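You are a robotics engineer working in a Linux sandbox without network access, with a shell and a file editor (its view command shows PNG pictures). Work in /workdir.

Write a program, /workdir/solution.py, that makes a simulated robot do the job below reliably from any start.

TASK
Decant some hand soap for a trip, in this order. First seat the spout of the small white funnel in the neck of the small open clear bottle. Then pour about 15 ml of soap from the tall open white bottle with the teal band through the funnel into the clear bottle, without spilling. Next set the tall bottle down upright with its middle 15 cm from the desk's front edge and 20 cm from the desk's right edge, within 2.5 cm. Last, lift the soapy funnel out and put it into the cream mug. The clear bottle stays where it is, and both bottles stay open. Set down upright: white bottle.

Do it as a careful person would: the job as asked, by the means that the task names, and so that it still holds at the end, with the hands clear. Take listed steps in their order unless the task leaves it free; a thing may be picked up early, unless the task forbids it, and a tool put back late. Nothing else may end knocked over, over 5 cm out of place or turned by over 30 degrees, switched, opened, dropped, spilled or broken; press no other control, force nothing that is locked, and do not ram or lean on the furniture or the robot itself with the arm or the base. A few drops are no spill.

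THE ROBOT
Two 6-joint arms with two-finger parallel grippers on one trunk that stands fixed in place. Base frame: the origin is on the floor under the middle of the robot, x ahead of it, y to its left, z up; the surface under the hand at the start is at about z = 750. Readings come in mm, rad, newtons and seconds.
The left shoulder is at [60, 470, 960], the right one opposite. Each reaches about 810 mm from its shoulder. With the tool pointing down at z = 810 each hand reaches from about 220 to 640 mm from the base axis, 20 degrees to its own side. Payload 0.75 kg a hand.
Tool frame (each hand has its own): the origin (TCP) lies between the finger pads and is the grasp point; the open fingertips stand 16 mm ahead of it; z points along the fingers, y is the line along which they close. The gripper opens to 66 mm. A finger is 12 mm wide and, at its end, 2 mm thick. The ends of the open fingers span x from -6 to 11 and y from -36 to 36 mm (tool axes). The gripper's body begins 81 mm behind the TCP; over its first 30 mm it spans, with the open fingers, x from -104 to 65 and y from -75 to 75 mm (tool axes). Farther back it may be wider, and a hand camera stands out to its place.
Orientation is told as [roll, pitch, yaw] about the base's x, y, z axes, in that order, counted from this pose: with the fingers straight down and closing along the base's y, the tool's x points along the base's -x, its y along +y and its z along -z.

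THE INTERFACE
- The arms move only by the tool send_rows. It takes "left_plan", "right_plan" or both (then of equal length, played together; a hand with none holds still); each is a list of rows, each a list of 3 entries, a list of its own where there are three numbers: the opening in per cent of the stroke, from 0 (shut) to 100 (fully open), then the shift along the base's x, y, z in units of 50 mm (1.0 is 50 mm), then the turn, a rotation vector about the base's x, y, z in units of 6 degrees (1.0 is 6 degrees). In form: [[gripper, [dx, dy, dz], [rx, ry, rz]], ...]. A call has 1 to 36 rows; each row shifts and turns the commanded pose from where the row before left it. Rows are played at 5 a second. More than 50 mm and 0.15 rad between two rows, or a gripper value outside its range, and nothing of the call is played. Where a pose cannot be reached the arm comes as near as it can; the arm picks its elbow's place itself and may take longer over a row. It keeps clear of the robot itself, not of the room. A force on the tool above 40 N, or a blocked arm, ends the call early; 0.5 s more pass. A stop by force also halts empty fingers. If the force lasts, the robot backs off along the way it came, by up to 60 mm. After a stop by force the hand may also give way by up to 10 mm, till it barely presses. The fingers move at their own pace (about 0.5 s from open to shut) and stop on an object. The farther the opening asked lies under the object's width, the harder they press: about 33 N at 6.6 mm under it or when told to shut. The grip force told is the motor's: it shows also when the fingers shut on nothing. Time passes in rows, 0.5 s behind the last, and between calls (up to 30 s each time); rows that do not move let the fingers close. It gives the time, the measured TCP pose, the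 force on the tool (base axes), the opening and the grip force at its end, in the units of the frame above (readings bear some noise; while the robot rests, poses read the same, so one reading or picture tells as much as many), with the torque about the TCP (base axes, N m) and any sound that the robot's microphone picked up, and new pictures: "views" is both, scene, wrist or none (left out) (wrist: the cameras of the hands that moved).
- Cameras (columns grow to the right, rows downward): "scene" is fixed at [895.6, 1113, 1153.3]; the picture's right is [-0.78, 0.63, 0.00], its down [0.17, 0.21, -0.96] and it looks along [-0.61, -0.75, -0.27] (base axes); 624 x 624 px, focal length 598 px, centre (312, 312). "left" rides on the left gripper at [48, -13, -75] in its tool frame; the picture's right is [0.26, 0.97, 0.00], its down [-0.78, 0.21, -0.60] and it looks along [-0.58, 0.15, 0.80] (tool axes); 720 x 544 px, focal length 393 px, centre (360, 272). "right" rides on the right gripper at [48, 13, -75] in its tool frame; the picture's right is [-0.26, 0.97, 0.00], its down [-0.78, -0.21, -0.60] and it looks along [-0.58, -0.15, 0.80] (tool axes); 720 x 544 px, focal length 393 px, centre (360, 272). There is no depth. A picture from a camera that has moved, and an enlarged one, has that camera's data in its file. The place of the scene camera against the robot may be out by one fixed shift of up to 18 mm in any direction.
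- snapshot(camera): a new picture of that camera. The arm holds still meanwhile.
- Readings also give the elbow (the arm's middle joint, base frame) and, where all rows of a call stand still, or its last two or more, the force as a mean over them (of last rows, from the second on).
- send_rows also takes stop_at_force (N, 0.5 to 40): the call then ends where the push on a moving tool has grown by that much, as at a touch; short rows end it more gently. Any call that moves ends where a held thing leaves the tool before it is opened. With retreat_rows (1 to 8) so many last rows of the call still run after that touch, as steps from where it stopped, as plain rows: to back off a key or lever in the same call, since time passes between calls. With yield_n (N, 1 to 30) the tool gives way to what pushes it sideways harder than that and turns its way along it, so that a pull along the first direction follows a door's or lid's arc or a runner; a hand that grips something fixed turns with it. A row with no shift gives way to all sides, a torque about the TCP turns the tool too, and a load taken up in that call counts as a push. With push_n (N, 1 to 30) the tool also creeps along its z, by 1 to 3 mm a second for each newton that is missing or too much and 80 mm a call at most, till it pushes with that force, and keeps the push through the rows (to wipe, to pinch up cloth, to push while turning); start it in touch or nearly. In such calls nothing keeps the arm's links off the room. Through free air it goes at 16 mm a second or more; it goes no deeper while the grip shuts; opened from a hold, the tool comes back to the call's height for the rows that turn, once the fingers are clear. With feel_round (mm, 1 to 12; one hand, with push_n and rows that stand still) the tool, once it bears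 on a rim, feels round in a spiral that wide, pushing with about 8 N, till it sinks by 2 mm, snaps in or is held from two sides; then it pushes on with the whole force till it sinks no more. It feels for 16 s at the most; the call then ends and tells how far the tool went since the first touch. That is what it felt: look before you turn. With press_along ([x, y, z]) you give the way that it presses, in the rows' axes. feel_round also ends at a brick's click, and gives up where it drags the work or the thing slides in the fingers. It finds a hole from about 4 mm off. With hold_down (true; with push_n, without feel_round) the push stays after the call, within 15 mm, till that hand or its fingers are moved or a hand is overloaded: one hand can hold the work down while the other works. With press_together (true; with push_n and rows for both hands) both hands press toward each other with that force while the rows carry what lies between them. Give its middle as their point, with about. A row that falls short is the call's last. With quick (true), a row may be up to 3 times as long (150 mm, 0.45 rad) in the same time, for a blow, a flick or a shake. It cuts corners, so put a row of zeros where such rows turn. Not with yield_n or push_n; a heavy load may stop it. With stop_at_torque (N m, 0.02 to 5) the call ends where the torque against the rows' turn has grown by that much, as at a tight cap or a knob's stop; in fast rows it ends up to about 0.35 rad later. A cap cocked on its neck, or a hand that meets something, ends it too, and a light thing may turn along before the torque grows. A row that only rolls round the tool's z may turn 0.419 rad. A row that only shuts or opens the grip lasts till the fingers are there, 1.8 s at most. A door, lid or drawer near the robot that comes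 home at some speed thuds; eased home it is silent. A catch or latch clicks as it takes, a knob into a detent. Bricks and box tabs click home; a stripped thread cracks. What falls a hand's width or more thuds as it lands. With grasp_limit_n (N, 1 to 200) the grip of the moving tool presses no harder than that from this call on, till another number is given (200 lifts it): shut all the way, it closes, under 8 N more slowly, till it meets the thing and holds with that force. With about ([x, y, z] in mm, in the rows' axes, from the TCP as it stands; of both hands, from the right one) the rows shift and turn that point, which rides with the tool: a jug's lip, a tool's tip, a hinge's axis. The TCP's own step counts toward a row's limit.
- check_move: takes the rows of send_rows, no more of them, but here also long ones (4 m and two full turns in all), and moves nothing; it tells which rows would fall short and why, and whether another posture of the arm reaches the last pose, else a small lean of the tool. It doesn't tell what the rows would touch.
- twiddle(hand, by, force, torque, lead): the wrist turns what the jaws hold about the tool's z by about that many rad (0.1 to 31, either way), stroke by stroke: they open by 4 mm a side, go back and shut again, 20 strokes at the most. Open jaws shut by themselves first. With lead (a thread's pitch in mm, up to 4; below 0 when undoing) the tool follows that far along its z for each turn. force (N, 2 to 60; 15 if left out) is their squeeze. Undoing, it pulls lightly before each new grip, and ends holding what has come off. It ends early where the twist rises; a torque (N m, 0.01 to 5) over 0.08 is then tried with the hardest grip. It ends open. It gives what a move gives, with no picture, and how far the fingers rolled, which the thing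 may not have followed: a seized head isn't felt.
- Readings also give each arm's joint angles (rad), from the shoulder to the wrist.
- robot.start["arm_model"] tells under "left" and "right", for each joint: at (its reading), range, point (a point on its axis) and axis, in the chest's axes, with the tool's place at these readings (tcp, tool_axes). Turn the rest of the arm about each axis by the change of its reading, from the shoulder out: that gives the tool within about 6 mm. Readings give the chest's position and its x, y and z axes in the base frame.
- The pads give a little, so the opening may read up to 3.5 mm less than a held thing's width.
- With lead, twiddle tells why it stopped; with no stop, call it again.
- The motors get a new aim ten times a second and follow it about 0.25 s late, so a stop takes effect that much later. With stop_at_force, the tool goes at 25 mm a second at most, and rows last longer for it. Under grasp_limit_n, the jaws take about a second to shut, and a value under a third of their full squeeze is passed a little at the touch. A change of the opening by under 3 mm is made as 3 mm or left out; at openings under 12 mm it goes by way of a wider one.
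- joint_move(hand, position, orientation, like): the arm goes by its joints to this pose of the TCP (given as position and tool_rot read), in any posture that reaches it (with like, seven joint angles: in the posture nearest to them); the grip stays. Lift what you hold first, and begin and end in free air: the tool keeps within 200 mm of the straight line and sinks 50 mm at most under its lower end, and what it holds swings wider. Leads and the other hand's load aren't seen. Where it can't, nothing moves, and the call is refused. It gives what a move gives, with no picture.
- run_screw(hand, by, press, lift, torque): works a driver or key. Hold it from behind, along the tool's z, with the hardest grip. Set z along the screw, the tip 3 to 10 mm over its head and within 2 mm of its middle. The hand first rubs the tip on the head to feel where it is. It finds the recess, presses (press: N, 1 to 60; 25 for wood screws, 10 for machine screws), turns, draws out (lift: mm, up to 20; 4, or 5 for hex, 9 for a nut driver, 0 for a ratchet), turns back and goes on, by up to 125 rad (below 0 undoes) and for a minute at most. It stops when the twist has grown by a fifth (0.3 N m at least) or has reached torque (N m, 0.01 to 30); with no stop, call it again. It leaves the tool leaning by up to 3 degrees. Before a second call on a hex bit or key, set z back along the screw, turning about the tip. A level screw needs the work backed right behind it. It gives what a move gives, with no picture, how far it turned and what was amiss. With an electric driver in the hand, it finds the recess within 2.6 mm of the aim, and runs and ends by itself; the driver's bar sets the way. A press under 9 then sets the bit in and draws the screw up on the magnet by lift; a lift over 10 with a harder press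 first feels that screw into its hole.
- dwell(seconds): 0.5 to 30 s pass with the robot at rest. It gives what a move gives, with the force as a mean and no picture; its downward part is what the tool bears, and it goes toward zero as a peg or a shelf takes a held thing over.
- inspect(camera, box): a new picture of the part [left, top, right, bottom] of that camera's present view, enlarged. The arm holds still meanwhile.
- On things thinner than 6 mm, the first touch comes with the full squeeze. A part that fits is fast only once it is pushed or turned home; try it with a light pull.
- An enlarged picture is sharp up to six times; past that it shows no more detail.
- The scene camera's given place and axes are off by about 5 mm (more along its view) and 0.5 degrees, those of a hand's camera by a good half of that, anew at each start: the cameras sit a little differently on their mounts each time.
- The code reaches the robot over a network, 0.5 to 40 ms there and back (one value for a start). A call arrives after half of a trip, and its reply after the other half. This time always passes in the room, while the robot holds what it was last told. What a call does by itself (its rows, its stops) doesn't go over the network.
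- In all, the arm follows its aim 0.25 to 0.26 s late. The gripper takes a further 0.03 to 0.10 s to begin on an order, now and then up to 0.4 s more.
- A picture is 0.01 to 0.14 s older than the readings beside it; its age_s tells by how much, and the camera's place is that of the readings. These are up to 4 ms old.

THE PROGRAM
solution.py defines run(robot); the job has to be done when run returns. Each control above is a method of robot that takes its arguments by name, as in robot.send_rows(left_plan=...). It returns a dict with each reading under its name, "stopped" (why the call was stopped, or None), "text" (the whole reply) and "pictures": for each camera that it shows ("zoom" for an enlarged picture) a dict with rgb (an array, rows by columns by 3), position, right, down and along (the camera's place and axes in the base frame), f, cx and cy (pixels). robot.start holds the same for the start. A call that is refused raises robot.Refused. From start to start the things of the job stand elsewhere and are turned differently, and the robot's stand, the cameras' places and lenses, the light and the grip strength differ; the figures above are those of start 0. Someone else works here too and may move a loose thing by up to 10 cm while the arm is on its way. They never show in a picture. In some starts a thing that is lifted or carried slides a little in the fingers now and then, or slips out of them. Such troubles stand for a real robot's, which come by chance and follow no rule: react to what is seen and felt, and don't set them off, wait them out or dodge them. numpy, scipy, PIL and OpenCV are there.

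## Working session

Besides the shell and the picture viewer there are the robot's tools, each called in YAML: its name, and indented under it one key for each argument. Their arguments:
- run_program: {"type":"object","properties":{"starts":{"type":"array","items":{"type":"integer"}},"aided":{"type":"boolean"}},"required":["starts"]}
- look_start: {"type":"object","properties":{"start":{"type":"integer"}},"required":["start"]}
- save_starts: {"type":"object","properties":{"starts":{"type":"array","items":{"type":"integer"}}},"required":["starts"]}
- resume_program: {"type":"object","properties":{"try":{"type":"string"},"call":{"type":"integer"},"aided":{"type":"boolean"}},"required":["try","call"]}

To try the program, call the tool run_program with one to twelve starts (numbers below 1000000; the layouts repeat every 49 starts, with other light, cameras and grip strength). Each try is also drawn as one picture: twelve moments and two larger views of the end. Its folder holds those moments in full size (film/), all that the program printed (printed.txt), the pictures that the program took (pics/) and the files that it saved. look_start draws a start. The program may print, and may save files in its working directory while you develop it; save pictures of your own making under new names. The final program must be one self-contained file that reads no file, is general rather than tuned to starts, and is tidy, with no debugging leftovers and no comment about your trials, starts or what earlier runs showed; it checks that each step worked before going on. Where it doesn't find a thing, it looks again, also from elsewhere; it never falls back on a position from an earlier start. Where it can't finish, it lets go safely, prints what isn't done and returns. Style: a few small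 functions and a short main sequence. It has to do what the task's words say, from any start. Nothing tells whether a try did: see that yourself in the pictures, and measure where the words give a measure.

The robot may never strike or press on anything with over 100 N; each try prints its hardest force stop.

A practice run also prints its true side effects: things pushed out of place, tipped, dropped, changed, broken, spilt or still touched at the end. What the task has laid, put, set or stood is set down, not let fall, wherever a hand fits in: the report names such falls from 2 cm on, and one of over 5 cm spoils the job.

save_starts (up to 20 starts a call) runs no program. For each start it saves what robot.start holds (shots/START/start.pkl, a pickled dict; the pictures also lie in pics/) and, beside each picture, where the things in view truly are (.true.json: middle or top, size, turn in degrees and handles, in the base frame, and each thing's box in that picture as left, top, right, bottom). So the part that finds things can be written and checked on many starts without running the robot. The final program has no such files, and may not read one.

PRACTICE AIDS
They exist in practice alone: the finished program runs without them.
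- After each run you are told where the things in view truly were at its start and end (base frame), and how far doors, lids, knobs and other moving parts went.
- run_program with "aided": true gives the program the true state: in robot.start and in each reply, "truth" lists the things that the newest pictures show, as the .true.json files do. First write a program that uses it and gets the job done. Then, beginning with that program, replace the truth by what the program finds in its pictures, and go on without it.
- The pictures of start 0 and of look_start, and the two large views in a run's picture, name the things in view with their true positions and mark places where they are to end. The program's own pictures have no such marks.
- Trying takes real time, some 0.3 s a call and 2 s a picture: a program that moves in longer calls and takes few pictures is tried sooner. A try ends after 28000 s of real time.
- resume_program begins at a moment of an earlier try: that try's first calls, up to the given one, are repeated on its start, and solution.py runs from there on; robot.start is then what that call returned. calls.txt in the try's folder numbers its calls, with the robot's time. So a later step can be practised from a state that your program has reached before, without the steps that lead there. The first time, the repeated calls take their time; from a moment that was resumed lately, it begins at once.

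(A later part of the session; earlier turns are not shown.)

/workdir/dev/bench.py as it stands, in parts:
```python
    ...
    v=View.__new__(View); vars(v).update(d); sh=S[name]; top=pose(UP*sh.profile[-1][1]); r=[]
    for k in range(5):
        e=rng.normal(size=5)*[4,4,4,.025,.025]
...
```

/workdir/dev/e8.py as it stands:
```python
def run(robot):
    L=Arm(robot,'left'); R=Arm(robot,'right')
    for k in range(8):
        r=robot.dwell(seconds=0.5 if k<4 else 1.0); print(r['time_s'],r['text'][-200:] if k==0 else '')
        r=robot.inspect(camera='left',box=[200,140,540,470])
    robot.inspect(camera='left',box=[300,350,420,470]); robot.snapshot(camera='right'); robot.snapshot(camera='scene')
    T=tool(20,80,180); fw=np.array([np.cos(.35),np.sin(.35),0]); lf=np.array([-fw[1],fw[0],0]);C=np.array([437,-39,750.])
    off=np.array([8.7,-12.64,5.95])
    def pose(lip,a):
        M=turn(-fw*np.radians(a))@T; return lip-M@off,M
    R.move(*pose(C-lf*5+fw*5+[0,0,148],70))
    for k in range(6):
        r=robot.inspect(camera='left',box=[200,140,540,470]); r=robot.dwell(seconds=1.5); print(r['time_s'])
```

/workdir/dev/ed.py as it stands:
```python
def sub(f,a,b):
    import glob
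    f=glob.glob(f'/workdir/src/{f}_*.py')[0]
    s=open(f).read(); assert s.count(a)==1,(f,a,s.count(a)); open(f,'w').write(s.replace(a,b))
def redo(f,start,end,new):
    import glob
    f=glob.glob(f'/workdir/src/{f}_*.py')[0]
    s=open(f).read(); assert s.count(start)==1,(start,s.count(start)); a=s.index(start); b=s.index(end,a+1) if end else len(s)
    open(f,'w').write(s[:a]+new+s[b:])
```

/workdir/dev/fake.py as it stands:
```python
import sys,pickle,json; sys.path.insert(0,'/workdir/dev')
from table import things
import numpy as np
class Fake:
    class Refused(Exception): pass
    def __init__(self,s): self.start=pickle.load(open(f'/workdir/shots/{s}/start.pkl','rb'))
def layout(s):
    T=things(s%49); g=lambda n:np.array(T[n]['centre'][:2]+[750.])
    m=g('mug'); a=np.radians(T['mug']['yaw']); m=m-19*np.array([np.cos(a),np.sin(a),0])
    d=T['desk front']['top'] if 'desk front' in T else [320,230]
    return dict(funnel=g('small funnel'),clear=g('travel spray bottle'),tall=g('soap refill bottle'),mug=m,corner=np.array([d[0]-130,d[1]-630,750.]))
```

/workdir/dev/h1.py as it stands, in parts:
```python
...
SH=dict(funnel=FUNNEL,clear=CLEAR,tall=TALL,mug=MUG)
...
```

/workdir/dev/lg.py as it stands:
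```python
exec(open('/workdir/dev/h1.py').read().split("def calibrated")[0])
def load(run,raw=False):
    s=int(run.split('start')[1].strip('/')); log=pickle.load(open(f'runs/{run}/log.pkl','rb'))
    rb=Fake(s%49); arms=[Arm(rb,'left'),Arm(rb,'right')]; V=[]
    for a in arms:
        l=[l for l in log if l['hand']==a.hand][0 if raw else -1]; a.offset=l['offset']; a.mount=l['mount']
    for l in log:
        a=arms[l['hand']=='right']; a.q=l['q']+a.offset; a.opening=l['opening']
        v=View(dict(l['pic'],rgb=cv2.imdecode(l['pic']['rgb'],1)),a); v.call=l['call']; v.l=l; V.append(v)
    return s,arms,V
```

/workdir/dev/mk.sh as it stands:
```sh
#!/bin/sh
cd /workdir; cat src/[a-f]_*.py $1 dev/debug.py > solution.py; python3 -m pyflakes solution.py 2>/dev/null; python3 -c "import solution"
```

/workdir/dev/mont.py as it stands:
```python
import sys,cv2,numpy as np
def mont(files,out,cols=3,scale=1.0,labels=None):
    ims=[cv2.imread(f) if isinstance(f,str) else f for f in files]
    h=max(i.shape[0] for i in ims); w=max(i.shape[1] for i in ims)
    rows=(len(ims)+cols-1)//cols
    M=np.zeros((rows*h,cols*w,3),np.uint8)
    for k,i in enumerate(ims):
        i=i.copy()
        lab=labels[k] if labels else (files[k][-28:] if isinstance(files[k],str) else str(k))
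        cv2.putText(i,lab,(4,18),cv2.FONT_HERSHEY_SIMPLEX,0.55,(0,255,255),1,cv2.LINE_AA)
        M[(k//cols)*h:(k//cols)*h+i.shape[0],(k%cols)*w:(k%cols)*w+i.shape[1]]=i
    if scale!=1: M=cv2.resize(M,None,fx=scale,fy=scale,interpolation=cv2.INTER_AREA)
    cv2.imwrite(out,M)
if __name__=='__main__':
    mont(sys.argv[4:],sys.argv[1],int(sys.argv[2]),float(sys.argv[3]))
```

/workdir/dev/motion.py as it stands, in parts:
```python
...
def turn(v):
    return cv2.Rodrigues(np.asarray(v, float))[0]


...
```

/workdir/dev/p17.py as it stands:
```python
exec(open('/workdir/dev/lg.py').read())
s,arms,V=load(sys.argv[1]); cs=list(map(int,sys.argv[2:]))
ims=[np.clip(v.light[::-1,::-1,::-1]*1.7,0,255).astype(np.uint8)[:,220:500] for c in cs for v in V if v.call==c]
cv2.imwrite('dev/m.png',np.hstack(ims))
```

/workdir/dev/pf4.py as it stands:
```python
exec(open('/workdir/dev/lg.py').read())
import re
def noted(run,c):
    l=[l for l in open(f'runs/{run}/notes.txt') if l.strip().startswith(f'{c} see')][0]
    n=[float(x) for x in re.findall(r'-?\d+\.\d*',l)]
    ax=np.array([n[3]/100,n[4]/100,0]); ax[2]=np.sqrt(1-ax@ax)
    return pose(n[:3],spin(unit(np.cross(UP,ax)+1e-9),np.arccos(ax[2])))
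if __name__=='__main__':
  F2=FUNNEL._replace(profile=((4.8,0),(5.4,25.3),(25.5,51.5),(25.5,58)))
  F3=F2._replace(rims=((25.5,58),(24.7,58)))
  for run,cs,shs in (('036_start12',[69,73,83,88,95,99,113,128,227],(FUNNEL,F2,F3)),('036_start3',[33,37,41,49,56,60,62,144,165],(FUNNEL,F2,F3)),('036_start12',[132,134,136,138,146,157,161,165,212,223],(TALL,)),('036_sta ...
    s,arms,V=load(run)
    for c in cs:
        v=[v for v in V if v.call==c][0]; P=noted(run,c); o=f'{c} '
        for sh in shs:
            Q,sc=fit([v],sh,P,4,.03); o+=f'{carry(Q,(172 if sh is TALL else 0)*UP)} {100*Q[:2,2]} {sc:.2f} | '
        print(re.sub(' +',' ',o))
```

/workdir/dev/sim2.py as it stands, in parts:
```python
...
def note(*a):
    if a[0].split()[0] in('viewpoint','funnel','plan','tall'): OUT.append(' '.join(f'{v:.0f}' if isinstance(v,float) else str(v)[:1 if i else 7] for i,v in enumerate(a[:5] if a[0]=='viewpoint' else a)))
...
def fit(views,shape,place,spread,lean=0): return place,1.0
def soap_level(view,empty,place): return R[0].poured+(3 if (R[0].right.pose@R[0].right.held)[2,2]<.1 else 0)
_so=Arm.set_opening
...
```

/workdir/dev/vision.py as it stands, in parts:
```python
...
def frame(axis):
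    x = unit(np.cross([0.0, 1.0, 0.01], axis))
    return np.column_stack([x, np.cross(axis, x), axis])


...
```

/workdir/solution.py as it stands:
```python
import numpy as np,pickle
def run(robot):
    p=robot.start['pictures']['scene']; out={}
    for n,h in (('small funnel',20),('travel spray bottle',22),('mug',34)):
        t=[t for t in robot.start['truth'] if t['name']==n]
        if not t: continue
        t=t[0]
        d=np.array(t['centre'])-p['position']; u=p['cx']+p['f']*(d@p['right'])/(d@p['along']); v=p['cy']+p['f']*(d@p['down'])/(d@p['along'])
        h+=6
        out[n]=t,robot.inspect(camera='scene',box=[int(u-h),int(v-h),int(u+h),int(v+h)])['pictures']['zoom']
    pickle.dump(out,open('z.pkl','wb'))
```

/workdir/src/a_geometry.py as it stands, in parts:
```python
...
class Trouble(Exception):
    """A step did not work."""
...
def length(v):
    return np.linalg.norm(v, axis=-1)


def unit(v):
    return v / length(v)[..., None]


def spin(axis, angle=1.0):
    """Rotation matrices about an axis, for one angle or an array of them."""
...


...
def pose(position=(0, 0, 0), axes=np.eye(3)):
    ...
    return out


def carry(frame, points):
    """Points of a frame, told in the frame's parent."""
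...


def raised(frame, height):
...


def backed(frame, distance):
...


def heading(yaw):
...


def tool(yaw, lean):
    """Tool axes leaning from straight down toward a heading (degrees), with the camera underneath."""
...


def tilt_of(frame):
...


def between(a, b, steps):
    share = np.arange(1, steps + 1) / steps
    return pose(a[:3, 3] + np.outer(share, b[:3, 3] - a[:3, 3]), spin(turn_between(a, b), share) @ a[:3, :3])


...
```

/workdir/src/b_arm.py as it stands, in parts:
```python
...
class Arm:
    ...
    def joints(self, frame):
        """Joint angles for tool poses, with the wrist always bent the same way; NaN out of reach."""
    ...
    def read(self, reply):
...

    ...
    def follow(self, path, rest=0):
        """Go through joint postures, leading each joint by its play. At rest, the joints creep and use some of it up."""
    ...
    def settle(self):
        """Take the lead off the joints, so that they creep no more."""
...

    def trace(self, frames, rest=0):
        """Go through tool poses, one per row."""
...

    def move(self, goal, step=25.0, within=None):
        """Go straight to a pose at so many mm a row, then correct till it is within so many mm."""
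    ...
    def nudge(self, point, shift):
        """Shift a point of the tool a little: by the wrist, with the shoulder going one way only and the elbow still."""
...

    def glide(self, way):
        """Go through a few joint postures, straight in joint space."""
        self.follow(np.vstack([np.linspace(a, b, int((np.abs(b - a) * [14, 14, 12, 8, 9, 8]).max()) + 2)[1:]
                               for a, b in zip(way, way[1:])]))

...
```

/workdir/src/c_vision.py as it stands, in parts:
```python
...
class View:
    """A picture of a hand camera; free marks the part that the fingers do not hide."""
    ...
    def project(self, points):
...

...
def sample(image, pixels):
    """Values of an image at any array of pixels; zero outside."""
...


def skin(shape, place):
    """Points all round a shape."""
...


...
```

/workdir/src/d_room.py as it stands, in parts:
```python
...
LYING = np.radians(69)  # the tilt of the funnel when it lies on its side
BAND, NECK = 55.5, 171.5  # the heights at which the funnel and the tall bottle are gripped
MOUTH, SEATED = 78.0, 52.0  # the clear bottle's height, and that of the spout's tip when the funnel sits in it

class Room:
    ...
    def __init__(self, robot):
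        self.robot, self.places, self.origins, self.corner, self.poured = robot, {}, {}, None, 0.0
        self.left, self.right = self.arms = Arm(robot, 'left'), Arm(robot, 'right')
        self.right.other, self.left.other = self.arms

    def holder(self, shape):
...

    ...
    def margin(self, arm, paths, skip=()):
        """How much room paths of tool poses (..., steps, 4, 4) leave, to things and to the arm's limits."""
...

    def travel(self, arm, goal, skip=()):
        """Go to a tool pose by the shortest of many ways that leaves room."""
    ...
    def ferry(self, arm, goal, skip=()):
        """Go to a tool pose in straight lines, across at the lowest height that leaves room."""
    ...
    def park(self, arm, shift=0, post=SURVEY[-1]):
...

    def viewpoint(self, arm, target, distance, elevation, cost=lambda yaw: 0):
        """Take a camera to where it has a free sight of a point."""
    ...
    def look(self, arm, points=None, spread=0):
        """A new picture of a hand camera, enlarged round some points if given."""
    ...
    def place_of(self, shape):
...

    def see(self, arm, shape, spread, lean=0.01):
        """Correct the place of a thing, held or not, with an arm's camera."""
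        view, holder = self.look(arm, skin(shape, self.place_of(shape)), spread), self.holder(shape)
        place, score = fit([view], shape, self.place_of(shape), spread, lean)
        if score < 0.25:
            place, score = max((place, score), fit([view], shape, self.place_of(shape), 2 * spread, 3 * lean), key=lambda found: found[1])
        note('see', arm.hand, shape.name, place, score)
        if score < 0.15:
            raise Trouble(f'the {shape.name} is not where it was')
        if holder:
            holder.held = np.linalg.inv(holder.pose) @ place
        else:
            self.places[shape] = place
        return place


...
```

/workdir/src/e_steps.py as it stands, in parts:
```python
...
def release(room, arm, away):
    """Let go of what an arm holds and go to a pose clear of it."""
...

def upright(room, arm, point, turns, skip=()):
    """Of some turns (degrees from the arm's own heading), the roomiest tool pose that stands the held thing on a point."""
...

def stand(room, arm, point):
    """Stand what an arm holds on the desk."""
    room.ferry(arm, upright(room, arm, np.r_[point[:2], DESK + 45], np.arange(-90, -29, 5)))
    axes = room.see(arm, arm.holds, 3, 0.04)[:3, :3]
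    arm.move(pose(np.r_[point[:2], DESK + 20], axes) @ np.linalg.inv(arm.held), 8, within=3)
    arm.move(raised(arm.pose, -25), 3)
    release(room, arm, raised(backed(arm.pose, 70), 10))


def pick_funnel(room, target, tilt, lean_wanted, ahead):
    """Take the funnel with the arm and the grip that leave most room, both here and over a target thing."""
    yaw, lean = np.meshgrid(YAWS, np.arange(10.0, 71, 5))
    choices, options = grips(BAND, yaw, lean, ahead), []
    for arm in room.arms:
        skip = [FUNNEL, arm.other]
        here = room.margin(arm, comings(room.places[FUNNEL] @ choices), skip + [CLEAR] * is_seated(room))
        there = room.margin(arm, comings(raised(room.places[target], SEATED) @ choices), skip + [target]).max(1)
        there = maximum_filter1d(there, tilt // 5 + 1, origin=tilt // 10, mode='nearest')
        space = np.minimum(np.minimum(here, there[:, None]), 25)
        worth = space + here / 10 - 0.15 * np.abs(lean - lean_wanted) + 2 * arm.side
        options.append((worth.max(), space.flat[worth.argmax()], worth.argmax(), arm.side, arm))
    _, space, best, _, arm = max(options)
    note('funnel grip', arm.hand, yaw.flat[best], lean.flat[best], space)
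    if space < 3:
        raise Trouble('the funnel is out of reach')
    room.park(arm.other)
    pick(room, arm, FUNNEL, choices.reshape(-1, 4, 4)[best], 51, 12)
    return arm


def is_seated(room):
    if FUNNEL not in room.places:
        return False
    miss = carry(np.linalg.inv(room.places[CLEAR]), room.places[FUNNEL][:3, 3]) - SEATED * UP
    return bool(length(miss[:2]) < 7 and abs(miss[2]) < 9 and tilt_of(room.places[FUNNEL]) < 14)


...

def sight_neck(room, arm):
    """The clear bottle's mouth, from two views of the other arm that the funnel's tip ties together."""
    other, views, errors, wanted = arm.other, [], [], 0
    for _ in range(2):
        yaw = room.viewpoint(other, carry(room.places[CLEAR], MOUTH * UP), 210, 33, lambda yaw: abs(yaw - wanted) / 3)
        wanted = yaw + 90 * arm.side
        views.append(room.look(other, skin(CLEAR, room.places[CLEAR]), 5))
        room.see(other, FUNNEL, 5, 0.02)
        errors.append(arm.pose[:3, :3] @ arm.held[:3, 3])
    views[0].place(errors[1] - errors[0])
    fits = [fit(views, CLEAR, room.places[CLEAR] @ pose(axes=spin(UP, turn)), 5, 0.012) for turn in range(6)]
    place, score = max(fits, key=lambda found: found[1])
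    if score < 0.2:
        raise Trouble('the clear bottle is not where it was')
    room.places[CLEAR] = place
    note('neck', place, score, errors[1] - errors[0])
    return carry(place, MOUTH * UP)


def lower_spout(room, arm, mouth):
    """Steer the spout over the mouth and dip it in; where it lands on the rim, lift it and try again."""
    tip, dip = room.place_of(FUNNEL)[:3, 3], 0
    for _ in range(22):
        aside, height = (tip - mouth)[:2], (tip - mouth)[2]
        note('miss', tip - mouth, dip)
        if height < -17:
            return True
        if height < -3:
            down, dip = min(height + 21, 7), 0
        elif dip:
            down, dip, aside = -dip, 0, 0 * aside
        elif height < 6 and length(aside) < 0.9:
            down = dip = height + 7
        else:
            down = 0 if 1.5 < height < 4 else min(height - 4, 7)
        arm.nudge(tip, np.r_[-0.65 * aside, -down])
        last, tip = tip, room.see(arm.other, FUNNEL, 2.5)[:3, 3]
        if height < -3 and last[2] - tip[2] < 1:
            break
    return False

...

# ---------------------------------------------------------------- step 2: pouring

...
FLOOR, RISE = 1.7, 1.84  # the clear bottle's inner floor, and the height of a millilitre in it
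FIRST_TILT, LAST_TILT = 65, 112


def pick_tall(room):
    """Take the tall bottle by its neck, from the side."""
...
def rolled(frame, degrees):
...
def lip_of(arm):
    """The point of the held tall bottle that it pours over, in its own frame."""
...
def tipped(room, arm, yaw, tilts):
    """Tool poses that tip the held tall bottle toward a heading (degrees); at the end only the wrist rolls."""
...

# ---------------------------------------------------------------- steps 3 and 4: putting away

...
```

```bash
cd /workdir; python3 dev/p17.py 032_start3 200 204 208 212 216
```

```text
(no output)
```

View /workdir/dev/m.png

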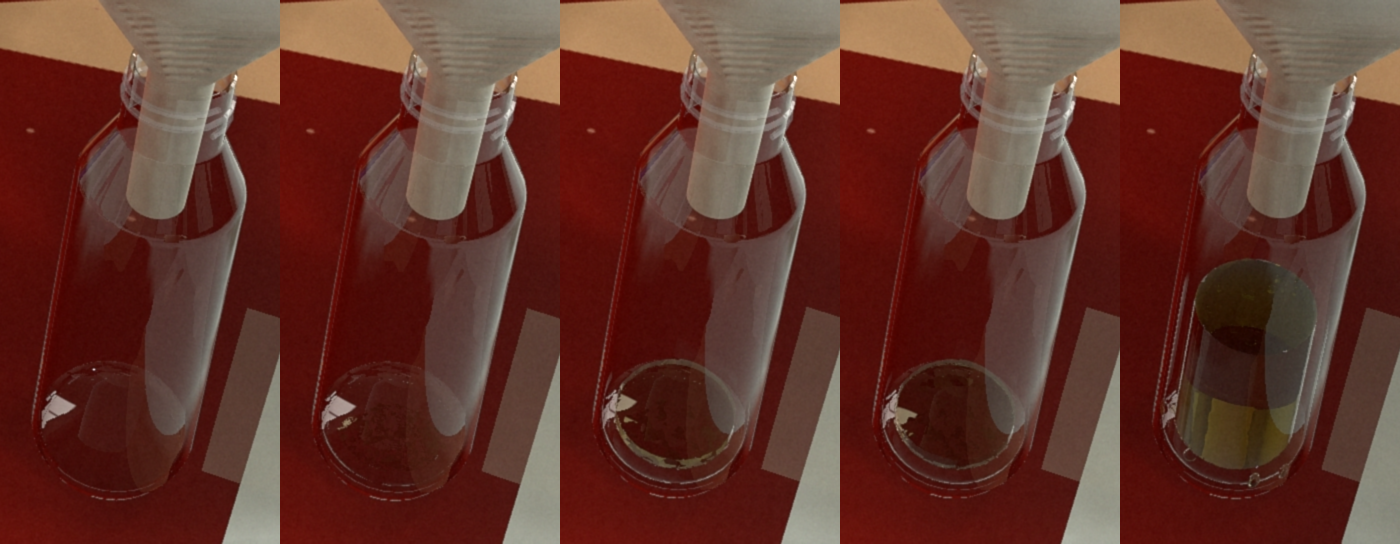

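```bash
cd /workdir; cat dev/plot.py | head -20; cat > dev/ga.py <<'E'
__name__='x'
exec(open('/workdir/dev/pf4.py').read())
np.set_printoptions(precision=2,linewidth=250)
run=sys.argv[1]; s,arms,V=load(run); g=lambda c:[v for v in V if v.call==c][0]
c0=[int(l.split()[0]) for l in open(f'runs/{run}/notes.txt') if 'see left clear' in l][-1]; P=noted(run,c0)
e=g(int(sys.argv[2])); P,sc=fit([e],CLEAR,P,2,.01); print(P[:3,3],sc)
H=np.arange(-4,44,2.); print('h   ',' '.join(f'{h:4.0f}' for h in H))
for c in map(int,sys.argv[3:]):
    view=g(c); away=P[:2,3]-view.eye[:2]
    arc=11*heading(np.degrees(np.arctan2(away[1],away[0]))+np.r_[-60:-14:5,15:61:5])
    now,then=(sample(v.light,v.project(carry(P,arc+H[:,None,None]*UP)))+12 for v in(view,e))
    for n,w in(('g-rb',[-.5,1,-.5]),('g-b ',[0,1,-1]),('g-r ',[-1,1,0])): print(n,' '.join(f'{100*x:4.0f}' for x in np.median(np.log(now/then)@w,1)))
    print()
E
python3 dev/ga.py 032_start3 196 200 204 208 212 216
```

```text
import cv2,numpy as np
COL=[(200,0,0),(0,0,220),(0,150,0),(0,140,200),(180,0,180),(0,0,0)]
def plot(series,title='',w=800,h=170,ylim=None):
    im=np.full((h,w,3),255,np.uint8); series=[(np.arange(len(s)),np.array(s,float)) if not isinstance(s,tuple) else (np.array(s[0],float),np.array(s[1],float)) for s in series]
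    X=np.concatenate([s[0] for s in series]);Y=np.concatenate([s[1] for s in series])
    x0,x1=np.nanmin(X),np.nanmax(X)+1e-9; y0,y1=ylim or (np.nanmin(Y),np.nanmax(Y)+1e-9)
    for y in np.linspace(y0,y1,5):
        py=int(h-14-(y-y0)/(y1-y0)*(h-28)); cv2.line(im,(40,py),(w,py),(220,220,220)); cv2.putText(im,'%.3g'%y,(0,py+4),0,0.36,(0,0,0))
    for x in np.linspace(x0,x1,6): cv2.putText(im,'%.4g'%x,(int(30+(x-x0)/(x1-x0)*(w-65)),h-2),0,0.36,(0,0,0))
    for k,(x,y) in enumerate(series):
        ok=np.isfinite(y); p=np.c_[40+(x-x0)/(x1-x0)*(w-50),h-14-(np.clip(y,y0,y1)-y0)/(y1-y0)*(h-28)][ok].astype(np.int32)
        cv2.polylines(im,[p],False,COL[k%6],1,cv2.LINE_AA)
        for q in p: cv2.circle(im,tuple(int(v) for v in q),1,COL[k%6],-1)
    cv2.putText(im,title,(50,11),0,0.42,(0,0,0)); return im
[492.69 -22.81 753.41] 0.46385544560655784
h      -4   -2    0    2    4    6    8   10   12   14   16   18   20   22   24   26   28   30   32   34   36   38   40   42
g-rb    1    1    0    0   -0    0   -1   -0   -0   -0   -1   -0   -0    0   -1    0    0    1    0    1    0   -0    0   -0
g-b    -1    1   -0    0   -1    0   -1   -0    0   -1   -1   -0    0    0   -1   -0    1    0    1    0    0    0    0   -0
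g-r     1    1   -0   -1   -0   -1   -0    0   -0   -0   -1   -1    1   -0   -1    1    0    1    0    1    1    0    0   -0

g-rb    3    0    0   -0    0    0    0    0   -1   -0   -0   -0   -1   -0   -0    1    1    1   -0    0    0    0    1    0
g-b     2   -0   -0    1    0   -0    1   -0    1   -0   -1   -0    0    0   -0    1    1   -0    0    0   -0    0    1    0
g-r     4    1    1   -1    0   -0    0   -0   -1   -0   -1    0   -1   -1   -0   -0    1    1   -0    1    1   -0    1    1

g-rb    4    4    5    3    4   14    1    1   -0   -0   -1   -0   -0    0   -0   -0    0    1   -0    0   -0   -0   -1   -0
g-b    10    5    6    4    6    3   -0   -1    1    0   -0    0    1   -0    0    0    0    1    0    1    0    1    0    1
g-r     1    4    3    4    4   24    3    1   -0   -0   -1   -1   -1    0   -1   -0    0   -1   -1    0   -0   -1   -1   -1

g-rb    9    5    7    6    6   13    1    1   -1   -1   -1    0   -0    0   -1    1    0    1   -0    0    1    0    0   -0
g-b     9    6   11    9    6    3    1    0    1   -1   -1    1    0    0   -1    1    0    1   -0    0    0    1    0   -0
g-r     7    7    7    6    7   22    1    1   -1   -0   -1    0   -1    1   -2    1    1    0   -0   -0    1    0   -0   -1

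g-rb   42   20   16   10    8    7   20   17   15   15   20   23   41   39   38   40   28    1   -0    0    0   -1   -1   -1
g-b    42   25    8    3    1    1    1    3    3    4   12   18   32   26   21   21    8   -0    0    1    0   -0    0   -0
g-r    38   16   17   16   10   11   36   29   27   26   27   30   48   52   54   58   53    3   -0   -0   -1   -2   -2   -1
```

```bash
cd /workdir; cat > dev/bench3.py <<'E'
exec(open('/workdir/dev/h1.py').read().split("def calibrated")[0])
S={s.name:s for s in SH.values()}; rng=np.random.default_rng(1); res={}
np.set_printoptions(precision=2)
for d,name,(P,sc) in pickle.load(open('dev/bench.pkl','rb')):
    v=View.__new__(View); vars(v).update(d); sh=S[name]; r=[]
    true=max(fit([v],sh,P,sp,.02)[1] for sp in(2,5))
    for k in range(4):
        Q=pose(heading(rng.uniform(0,360))*rng.uniform(30,60))@P
        R,s2=fit([v],sh,Q,12,.03)
        r.append(s2 if length((R-P)[:3,3])>12 else -s2)
    print(name,round(true,2),np.array(r))
E
OMP_NUM_THREADS=1 python3 dev/bench3.py
cat > /tmp/x.py <<'E'
__name__='x'
exec(open('/workdir/dev/pf4.py').read())
s,arms,V=load('036_start12')
for c in(33,35):
    v=[v for v in V if v.call==c][0]
    for sp,ln in((8,.01),(16,.03)): Q,sc=fit([v],FUNNEL,noted('036_start12',c),sp,ln); print(c,Q[:3,3],sc)
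s,arms,V=load('032_start3')
for v in V:
    if v.l['holds']=='tall bottle' and v.l['hand']=='right':
        for sp,ln in((3,.04),(6,.05)):
            Q,sc=fit([v],TALL,v.tool@v.l['held'],sp,ln); H=np.linalg.inv(v.tool)@Q; print(v.call,carry(H,172*UP),100*H[1:3,2],round(sc,2),end=' | ')
        print()
E
python3 /tmp/x.py
```

```text
funnel 0.66 [0.   0.   0.   0.01]
funnel 0.69 [0.   0.07 0.   0.  ]
funnel 0.78 [0. 0. 0. 0.]
funnel 0.45 [0.29 0.11 0.11 0.13]
funnel 0.56 [0.12 0.11 0.49 0.16]
funnel 0.63 [0.18 0.07 0.14 0.  ]
funnel 0.59 [0.   0.18 0.09 0.05]
funnel 0.6 [0.   0.01 0.15 0.  ]
funnel 0.6 [0.01 0.   0.   0.  ]
funnel 0.68 [0.   0.14 0.   0.  ]
funnel 0.46 [0.07 0.17 0.16 0.2 ]
funnel 0.51 [0.25 0.29 0.21 0.08]
funnel 0.63 [0.14 0.14 0.32 0.09]
tall bottle 0.5 [ 0.13 -0.48  0.44  0.02]
tall bottle 0.62 [0.   0.02 0.04 0.07]
tall bottle 0.73 [0.   0.01 0.   0.01]
tall bottle 0.55 [0.05 0.05 0.25 0.03]
tall bottle 0.61 [0.02 0.04 0.26 0.02]
tall bottle 0.74 [0.   0.   0.   0.27]
tall bottle 0.51 [0.   0.26 0.06 0.04]
tall bottle 0.67 [0.   0.1  0.22 0.  ]
tall bottle 0.77 [0.   0.01 0.   0.03]
tall bottle 0.58 [0.25 0.31 0.04 0.  ]
tall bottle 0.56 [0.25 0.29 0.06 0.04]
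clear bottle 0.46 [0.24 0.01 0.18 0.15]
clear bottle 0.47 [0.16 0.28 0.18 0.17]
clear bottle 0.53 [-0.33  0.01  0.    0.  ]
clear bottle 0.48 [0.08 0.19 0.   0.  ]Traceback (most recent call last):
  File "/tmp/x.py", line 2, in <module>
    exec(open('/workdir/dev/pf4.py').read())
    ~~~~^^^^^^^^^^^^^^^^^^^^^^^^^^^^^^^^^^^^
  File "<string>", line 1, in <module>
  File "<string>", line 1, in <module>
  File "<string>", line 3, in <module>
ModuleNotFoundError: No module named 'fake'
```

```bash
cd /workdir; PYTHONPATH=dev python3 /tmp/x.py
```

```text
Traceback (most recent call last):
  File "/tmp/x.py", line 2, in <module>
    exec(open('/workdir/dev/pf4.py').read())
    ~~~~^^^^^^^^^^^^^^^^^^^^^^^^^^^^^^^^^^^^
  File "<string>", line 1, in <module>
  File "<string>", line 1, in <module>
  File "<string>", line 2, in <module>
  File "<string>", line 9, in <module>
ModuleNotFoundError: No module named 'cv2'
```

```bash
cd /workdir; echo $PYTHONPATH; cp /tmp/x.py dev/x.py; python3 dev/x.py
```

```text
33 [435.5  73.1 750.9] 0.1933125175445186
33 [452.1  60.3 783.2] 0.2163972992827927
35 [441.4  39.9 734.8] 0.23881986499887653
35 [452.8  61.8 797.5] 0.40236189199048417
145 [ 2.8 -0.5  9.9] [-0.2 -4.7] 0.58 | 145 [ 2.8 -0.5  9.9] [-0.2 -4.7] 0.58 | 
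220 [12.1 -0.1  9.6] [-9.7 -6.5] 0.42 | 220 [13.9  4.6 11.4] [ 3.1 -5.9] 0.22 | 
224 [11.9 -0.2 10.1] [-9.  -5.2] 0.5 | 224 [11.9 -0.1 10. ] [-9.1 -5.2] 0.48 | 
228 [11.9 -0.1 10. ] [-9.  -5.3] 0.47 | 228 [12.  -0.1  9.9] [-9.  -5.3] 0.46 | 
232 [11.8 -0.2 10.2] [-9.  -5.2] 0.49 | 232 [11.8 -0.2 10.2] [-9.  -5.1] 0.48 | 
236 [11.8 -0.2 10.1] [-8.9 -5.3] 0.49 | 236 [11.9 -0.2 10. ] [-9.  -5.3] 0.46 | 
```

```bash
cd /workdir; PYTHONPATH=$PYTHONPATH:dev python3 - <<'E'
from ed import *
sub('a',"def between(a, b, steps):",'''def levelled(frame, position):
    """A frame put upright at a position by the least turn."""
    return pose(position, spin(unit(np.cross(frame[:3, 2], UP) + 1e-12), np.radians(tilt_of(frame))) @ frame[:3, :3])


def between(a, b, steps):''')
sub('b',"    def glide(self, way):",'''    def dip(self, point, depth):
        """Lower a point of the tool a little by the shoulder alone, so that nothing goes sideways if it is stopped."""
        self.follow(self.q + np.outer([0.5, 1], np.eye(6)[1] * depth / length((point - self.shoulder)[:2])), 1)

    def glide(self, way):''')
sub('d',"""self.robot, self.places, self.origins, self.corner, self.poured = robot, {}, {}, None, 0.0""","""self.robot, self.places, self.origins, self.corner = robot, {}, {}, None
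        self.poured, self.tilt = 0.0, FIRST_TILT""")
sub('d',"MOUTH, SEATED = 78.0","FIRST_TILT, LAST_TILT = 65, 112  # between these, the tall bottle starts to pour\nMOUTH, SEATED = 78.0")
sub('e',"FIRST_TILT, LAST_TILT = 65, 112\n","")
sub('d',"BAND, NECK = 55.5, 171.5","BAND, NECK = 55.0, 171.5")
sub('d',"def see(self, arm, shape, spread, lean=0.01):","def see(self, arm, shape, spread, lean=0.01, least=0.3):")
sub('d',"if score < 0.25:","if score < 0.4:")
sub('d',"if score < 0.15:","if score < least:")
redo('e',"def stand(room","def pick_funnel",'''def stand(room, arm, point):
    """Stand what an arm holds on the desk."""
    room.ferry(arm, upright(room, arm, np.r_[point[:2], DESK + 45], np.arange(-90, -29, 5)))
    with suppress(Trouble):
        room.see(arm, arm.holds, 4, 0.05)
    arm.move(levelled(arm.pose @ arm.held, np.r_[point[:2], DESK + 20]) @ np.linalg.inv(arm.held), 8, within=3)
    arm.move(raised(arm.pose, -27), 3)
    release(room, arm, raised(backed(arm.pose, 70), 10))


''')
sub('e',"length(miss[:2]) < 7 and abs(miss[2]) < 9","length(miss[:2]) < 14 and abs(miss[2]) < 11")
redo('e',"def sight_neck","# ---------------------------------------------------------------- step 2",'''def sight_neck(room, arm):
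    """The clear bottle's mouth, from two views of the other arm that the funnel's tip ties together."""
    other, views, errors, yaws = arm.other, [], [], []

    def cost(yaw):
        if not yaws:
            return abs(yaw) / 3
        return abs(yaw - yaws[0] - 90 * arm.side) / 6 + 100 * np.cos(np.radians(yaw - yaws[0])) ** 4
    for _ in range(2):
        yaws.append(room.viewpoint(other, carry(room.places[CLEAR], MOUTH * UP), 210, 33, cost))
        views.append(room.look(other, skin(CLEAR, room.places[CLEAR]), 5))
        room.see(other, FUNNEL, 5, 0.02, least=0.2)
        errors.append(arm.pose[:3, :3] @ arm.held[:3, 3])
    views[0].place(errors[1] - errors[0])
    fits = [fit(views, CLEAR, room.places[CLEAR] @ pose(axes=spin(UP, turn)), 5, 0.012) for turn in range(6)]
    place, score = max(fits, key=lambda found: found[1])
    note('neck', place, score, errors[1] - errors[0])
    if score < 0.25:
        raise Trouble('the clear bottle is not where it was')
    room.places[CLEAR] = place
    return carry(place, MOUTH * UP)


def lower_spout(room, arm, mouth):
    """Steer the spout over the mouth and dip it in; where it lands on the rim, lift it and try again."""
    tip, dip, out = room.place_of(FUNNEL)[:3, 3], 0, mouth - arm.shoulder
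    drift = out[:2] * out[2] / length(out[:2]) ** 2  # of a dip, for each mm
    for _ in range(24):
        height = tip[2] - mouth[2]
        aside = (tip - mouth)[:2] + drift * np.clip(height + 1, 0, 5)
        note('miss', aside, height, dip)
        if height < -17:
            return True
        if height < -2.5:
            arm.nudge(tip, np.r_[-0.65 * aside, -min(height + 21, 7)])
            dip = 0
        elif dip or (height < 5.5 and length(aside) < 0.9):
            dip = -dip or height + 7
            arm.dip(tip, dip)
            dip = max(dip, 0)
        else:
            arm.nudge(tip, np.r_[-0.65 * aside, 0 if 1.5 < height < 4.5 else -min(height - 4, 7)])
        last, tip = tip, room.see(arm.other, FUNNEL, 2.5, least=0.2)[:3, 3]
        if height < -2.5 and last[2] - tip[2] < 1:
            break
    return False


def seat_funnel(room):
    if is_seated(room):
        return
    arm = room.holder(FUNNEL) or pick_funnel(room, CLEAR, 0, 45, 9)
    seat = carry(room.places[CLEAR], SEATED * UP)
    room.travel(arm, raised(upright(room, arm, seat, YAWS, [CLEAR, arm.other]), 66))
    for _ in range(3):
        arm.move(levelled(room.see(arm, FUNNEL, 4, 0.08), seat + 44 * UP) @ np.linalg.inv(arm.held), 6, within=3)
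        arm.settle()
        if lower_spout(room, arm, sight_neck(room, arm)):
            break
        arm.move(raised(arm.pose, 25), 5)
    else:
        raise Trouble('the spout does not go into the neck')
    release(room, arm, backed(arm.pose, 60))
    check_seat(room, arm.other)


def check_seat(room, arm):
    room.see(arm, CLEAR, 4)
    room.see(arm, FUNNEL, 4, 0.04)
    if not is_seated(room):
        raise Trouble('the funnel does not sit in the neck')


''')
redo('e',"def soap_level","# ---------------------------------------------------------------- steps 3",'''def soap_level(view, earlier, place, amount):
    """Millilitres in the clear bottle: how far up its far wall is tinted since an earlier view of a known amount."""
    heights, away = np.arange(FLOOR + amount * RISE, 55, 0.25), place[:2, 3] - view.eye[:2]
    arc = 11 * heading(np.degrees(np.arctan2(away[1], away[0])) + np.r_[-60:-14:5, 15:61:5])
    now, then = (sample(v.light, v.project(carry(place, arc + heights[:, None, None] * UP))) + 12 for v in (view, earlier))
    tint = np.median(np.log(now / then) @ [-0.5, 1, -0.5], 1)
    return amount + np.argmax(np.r_[0, np.cumsum(np.minimum(tint, 0.12) - 0.04)]) * 0.25 / RISE


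def check_grip(room, arm):
    """The neck of the tall bottle has to sit deep in the fingers."""
    room.see(arm, TALL, 4, 0.05)
    note('grip', carry(arm.held, NECK * UP))
    if carry(arm.held, NECK * UP)[0] > 8:
        raise Trouble('the tall bottle has slid in the fingers')


def aim_lip(room, arm, wanted):
    """Bring the lip of the tall bottle to where a tool pose should have it, as the left camera sees it."""
    for _ in range(4):
        view = room.look(room.left, skin(FUNNEL, raised(room.places[FUNNEL], 60)), 10)
        place, score = fit([view], TALL, room.place_of(TALL), 6, 0.03)
        shift = carry(wanted @ arm.held, lip_of(arm)) - carry(place, lip_of(arm))
        note('lip', carry(place, lip_of(arm)) - carry(room.places[FUNNEL], 58 * UP), shift, tilt_of(place), score)
        if score < 0.25:
            break
        if length(shift) < 4:
            return
        arm.move(pose(shift) @ arm.pose, 3)
        arm.settle()
    raise Trouble('the lip of the tall bottle does not get over the funnel')


def trickle(room, arm):
    """Dip the tall bottle again and again, farther or less far by what came, till the clear bottle holds the dose."""
    bottle, start, step = skin(CLEAR, room.places[CLEAR]), room.poured, 0
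    earlier = room.look(room.left, bottle)
    while room.poured < DOSE - 1:
        if room.tilt > LAST_TILT:
            raise Trouble('no more soap comes')
        check_grip(room, arm)
        arm.trace(rolled(arm.pose, step + np.array([3, 6, 6, 6, 6, 3, 0])), rest=29 if room.poured else 10)
        room.tilt, view = room.tilt + step, room.look(room.left, bottle)
        came = max(soap_level(view, earlier, room.places[CLEAR], start) - room.poured, 0)
        note('dip', room.tilt, tilt_of(arm.pose @ arm.held), came, room.poured + came)
        if room.poured + came < start + 0.4:
            earlier, step = view, 1.5
        else:
            room.poured += came
            step = min(0.9 * (np.sqrt(np.clip(DOSE - room.poured, 0, 4)) - np.sqrt(came)), 0.7) + 0.06 * came


def prepare_pour(room, arm):
    """Choose the heading to pour toward and take the left camera to where it sees the funnel and the clear bottle."""
    yaws, tilts = np.arange(60.0, 141, 5), range(0, 111, 22)
    space = np.array([room.margin(arm, tipped(room, arm, yaw, tilts), [FUNNEL, room.left]) for yaw in yaws])
    yaw = yaws[np.argmax(np.minimum(space, 12) - np.abs(yaws - 100) / 10)]
    note('plan pour', yaw, space.max())
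    if space.max() < 0:
        raise Trouble('no room to pour')
    arm.claim = arm.joints(tipped(room, arm, yaw, tilts))
    room.viewpoint(room.left, carry(room.places[CLEAR], 90 * UP), 230, 33, lambda facing: abs(facing + 65) / 3)
    arm.claim = ()
    check_seat(room, room.left)
    return yaw


def pour(room):
    if room.poured >= DOSE - 1:
        return
    seat_funnel(room)
    room.park(room.left)
    arm = pick_tall(room)
    yaw = prepare_pour(room, arm)
    room.ferry(arm, tipped(room, arm, yaw, 0))
    check_grip(room, arm)
    room.tilt = max(room.tilt - 5, FIRST_TILT)
    try:
        arm.trace(tipped(room, arm, yaw, np.linspace(5, room.tilt, 16)))
        arm.settle()
        check_seat(room, room.left)
        aim_lip(room, arm, tipped(room, arm, yaw, room.tilt))
        trickle(room, arm)
    finally:
        if arm.holds:
            arm.trace(tipped(room, arm, yaw, np.r_[tilt_of(arm.pose @ arm.held) - 6:0:-6, 0]))


''')
sub('f',"range(5)","range(8)")
E
sh dev/mk.sh; cd dev; timeout 500 python3 sim2.py 3 8 21 2>&1 | tail -40 | cut -c1-150
```

```text
<string>:184: UserWarning: Gimbal lock detected. Setting third angle to zero since it is not possible to uniquely determine all angles.
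Traceback (most recent call last):
  File "/workdir/dev/sim2.py", line 25, in <module>
    for st in (seat_funnel,pour,set_down,stow_funnel): st(room)
                                                       ~~^^^^^^
  File "<string>", line 975, in pour
  File "<string>", line 936, in trickle
TypeError: soap_level() takes 3 positional arguments but 4 were given
```

```bash
cd /workdir; cat dev/sim2.py
```

```text
exec(open('/workdir/dev/sim.py').read().split("if __name__")[0])
OUT=[]
def note(*a):
    if a[0].split()[0] in('viewpoint','funnel','plan','tall'): OUT.append(' '.join(f'{v:.0f}' if isinstance(v,float) else str(v)[:1 if i else 7] for i,v in enumerate(a[:5] if a[0]=='viewpoint' else a)))
Room.look=lambda self,arm,points=None,spread=0: View(self.robot.start['pictures'][arm.hand],arm)
def fit(views,shape,place,spread,lean=0): return place,1.0
def soap_level(view,empty,place): return R[0].poured+(3 if (R[0].right.pose@R[0].right.held)[2,2]<.1 else 0)
_so=Arm.set_opening
def so(self,mm,squeeze=200):
    _so(self,mm if mm else (51 if squeeze<20 else 27),squeeze)
Arm.set_opening=so
_sr=Kin.send_rows
def sr(self,**k): self.state['time_s']+=1; return _sr(self,**k)
Kin.send_rows=sr
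R=[None]
def setup(s):
    room=R[0]=Room(Kin(s)); P=layout(s)
    for a in room.arms[::-1]: room.park(a)
    room.places={TALL:pose(P['tall']),MUG:pose(P['mug']),CLEAR:pose(P['clear']),FUNNEL:pose(P['funnel'])}; room.corner=P['corner']
    return room
if __name__=='__main__':
  for s in (map(int,sys.argv[1:]) if sys.argv[1:] else range(49)):
    room=setup(s); OUT.clear(); t=time.time()
    try:
        for st in (seat_funnel,pour,set_down,stow_funnel): st(room)
        for a in room.arms: room.park(a)
    except Trouble as e: OUT.append('!! '+st.__name__+' '+str(e))
    print(s,'|'.join(OUT).replace('viewpoi','v'),flush=True)
```

```bash
cd /workdir; sed -i 's/def soap_level(view,empty,place)/def soap_level(view,empty,place,a)/' dev/sim2.py; cd dev; timeout 500 python3 sim2.py 3 8 21 2>&1 | tail -40 | cut -c1-250
```

```text
<string>:184: UserWarning: Gimbal lock detected. Setting third angle to zero since it is not possible to uniquely determine all angles.
3 funnel  l 30 30 12|v r 0 33 252|v r 90 33 252|tall gr 10 25|plan po 90 24|v l -90 28 230|funnel  l 50 45 25|plan mu -50 25 20 20
8 funnel  r 30 45 25|v l -60 28 304|v l -100 28 210|tall gr 10 25|plan po 90 25|v l -80 28 276|funnel  l 10 65 25|plan mu -60 50 15 20
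21 funnel  r 50 30 16|v l -40 28 304|v l -80 28 304|tall gr 10 25|plan po 90 25|v l -70 33 334|funnel  r 40 70 23|plan mu 70 50 20 15
```

run_program:
  starts: [3,12]
  aided: true

```text
start 3: the program ran to its end; ended at 625 s after 246 calls; force stops 0; side effects: funnel was dragged, not carried; picture: runs/039_start3/film.png
truly, at the start (base frame, mm): small funnel middle [432.0, 57.0, 779.0], turned 1.0 degrees; travel spray bottle middle [496.0, -21.0, 789.0], turned 145.0 degrees; soap refill bottle middle [425.0, -87.0, 840.0], turned 92.0 degrees; desk front top [320.0, 280.0, 750.0], turned -90.0 degrees; mug middle [352.0, 178.0, 797.0], turned -112.0 degrees; clear sprayer hood middle [620.0, 1.0, 836.0], turned -90.0 degrees; sprayer button middle [620.0, 1.0, 837.0], slid to -0.0 (shut 0.0, open 4.0); sprayer top middle [620.0, 1.0, 790.0], turned -90.0 degrees; refill cap middle [500.0, -230.0, 759.0], turned -90.0 degrees; crumpled tissue middle [622.0, 319.0, 757.0], its own corners [[555.0, 332.0, 760.0], [608.0, 255.0, 758.0], [688.0, 299.0, 756.0], [653.0, 386.0, 755.0]], 74% lying open
truly, at the end (base frame, mm): small funnel middle [389.0, 127.0, 765.0], turned -60.0 degrees; travel spray bottle middle [496.0, -21.0, 789.0], turned 145.0 degrees; soap refill bottle middle [425.0, -87.0, 840.0], turned 92.0 degrees; desk front top [320.0, 280.0, 750.0], turned -90.0 degrees; mug middle [352.0, 178.0, 797.0], turned -112.0 degrees; refill cap middle [500.0, -230.0, 759.0], turned -90.0 degrees
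truly, parts that move: sprayer button slides from 0 (shut) to 4 (open) mm: -0 at the start, -0 to -0 on the way, -0 at the end; right desk drawer slides from 0 (shut) to 350 (open) mm: 0 at the start, 0 to 0 on the way, 0 at the end; hand soap pump slides from 0 (shut) to 13 (open) mm: -0 at the start, -0 to -0 on the way, -0 at the end
seat_funnel: the funnel is not where it was
seat_funnel: the funnel is out of reach
seat_funnel: the funnel is out of reach
seat_funnel: the funnel is out of reach
seat_funnel: the funnel is out of reach
seat_funnel: the funnel is out of reach
seat_funnel: the funnel is out of reach
seat_funnel: the funnel is out of reach
not done: seat_funnel

start 12: the program ran to its end; ended at 884 s after 545 calls; force stops 0; side effects: funnel is still touched; picture: runs/039_start12/film.png
truly, at the start (base frame, mm): small funnel middle [441.0, 48.0, 779.0], turned -56.0 degrees; travel spray bottle middle [522.0, -127.0, 789.0], turned 31.0 degrees; soap refill bottle middle [433.0, -214.0, 840.0], turned -59.0 degrees; desk front top [320.0, 180.0, 750.0], turned -90.0 degrees; mug middle [262.0, 233.0, 797.0], turned -52.0 degrees; refill cap middle [500.0, -330.0, 759.0], turned -90.0 degrees; clear sprayer hood middle [620.0, -99.0, 836.0], turned -90.0 degrees; sprayer button middle [620.0, -99.0, 837.0], slid to -0.0 (shut 0.0, open 4.0); hand soap pump middle [726.0, -286.0, 937.0], slid to -0.0 (shut 0.0, open 13.0); sprayer top middle [620.0, -100.0, 790.0], turned -90.0 degrees
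truly, at the end (base frame, mm): small funnel middle [247.0, 258.0, 828.0], turned -54.0 degrees; travel spray bottle middle [522.0, -127.0, 789.0], turned 32.0 degrees; soap refill bottle middle [364.0, -251.0, 840.0], turned -68.0 degrees; desk front top [320.0, 180.0, 750.0], turned -90.0 degrees; mug middle [262.0, 233.0, 797.0], turned -52.0 degrees; crumpled tissue middle [622.0, 219.0, 757.0], its own corners [[555.0, 232.0, 760.0], [608.0, 155.0, 758.0], [688.0, 199.0, 756.0], [653.0, 286.0, 755.0]], 74% lying open; tissue middle [608.0, 429.0, 754.0], its own corners [[560.0, 529.0, 750.0], [529.0, 343.0, 754.0], [588.0, 412.0, 761.0], [697.0, 504.0, 751.0]], 85% lying open; refill cap middle [500.0, -330.0, 759.0], turned -90.0 degrees; right desk drawer middle [390.0, -103.0, 649.0], slid to 0.0 (shut 0.0, open 350.0)
truly, parts that move: sprayer button slides from 0 (shut) to 4 (open) mm: -0 at the start, -0 to -0 on the way, -0 at the end; hand soap pump slides from 0 (shut) to 13 (open) mm: -0 at the start, -0 to -0 on the way, -0 at the end; right desk drawer slides from 0 (shut) to 350 (open) mm: 0 at the start, 0 to 0 on the way, 0 at the end
stow_funnel: the mug is not where it was
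stow_funnel: the mug is not where it was
stow_funnel: the mug is not where it was
stow_funnel: the mug is not where it was
stow_funnel: the mug is not where it was
stow_funnel: the mug is not where it was
stow_funnel: the mug is not where it was
stow_funnel: the mug is not where it was
not done: stow_funnel
```

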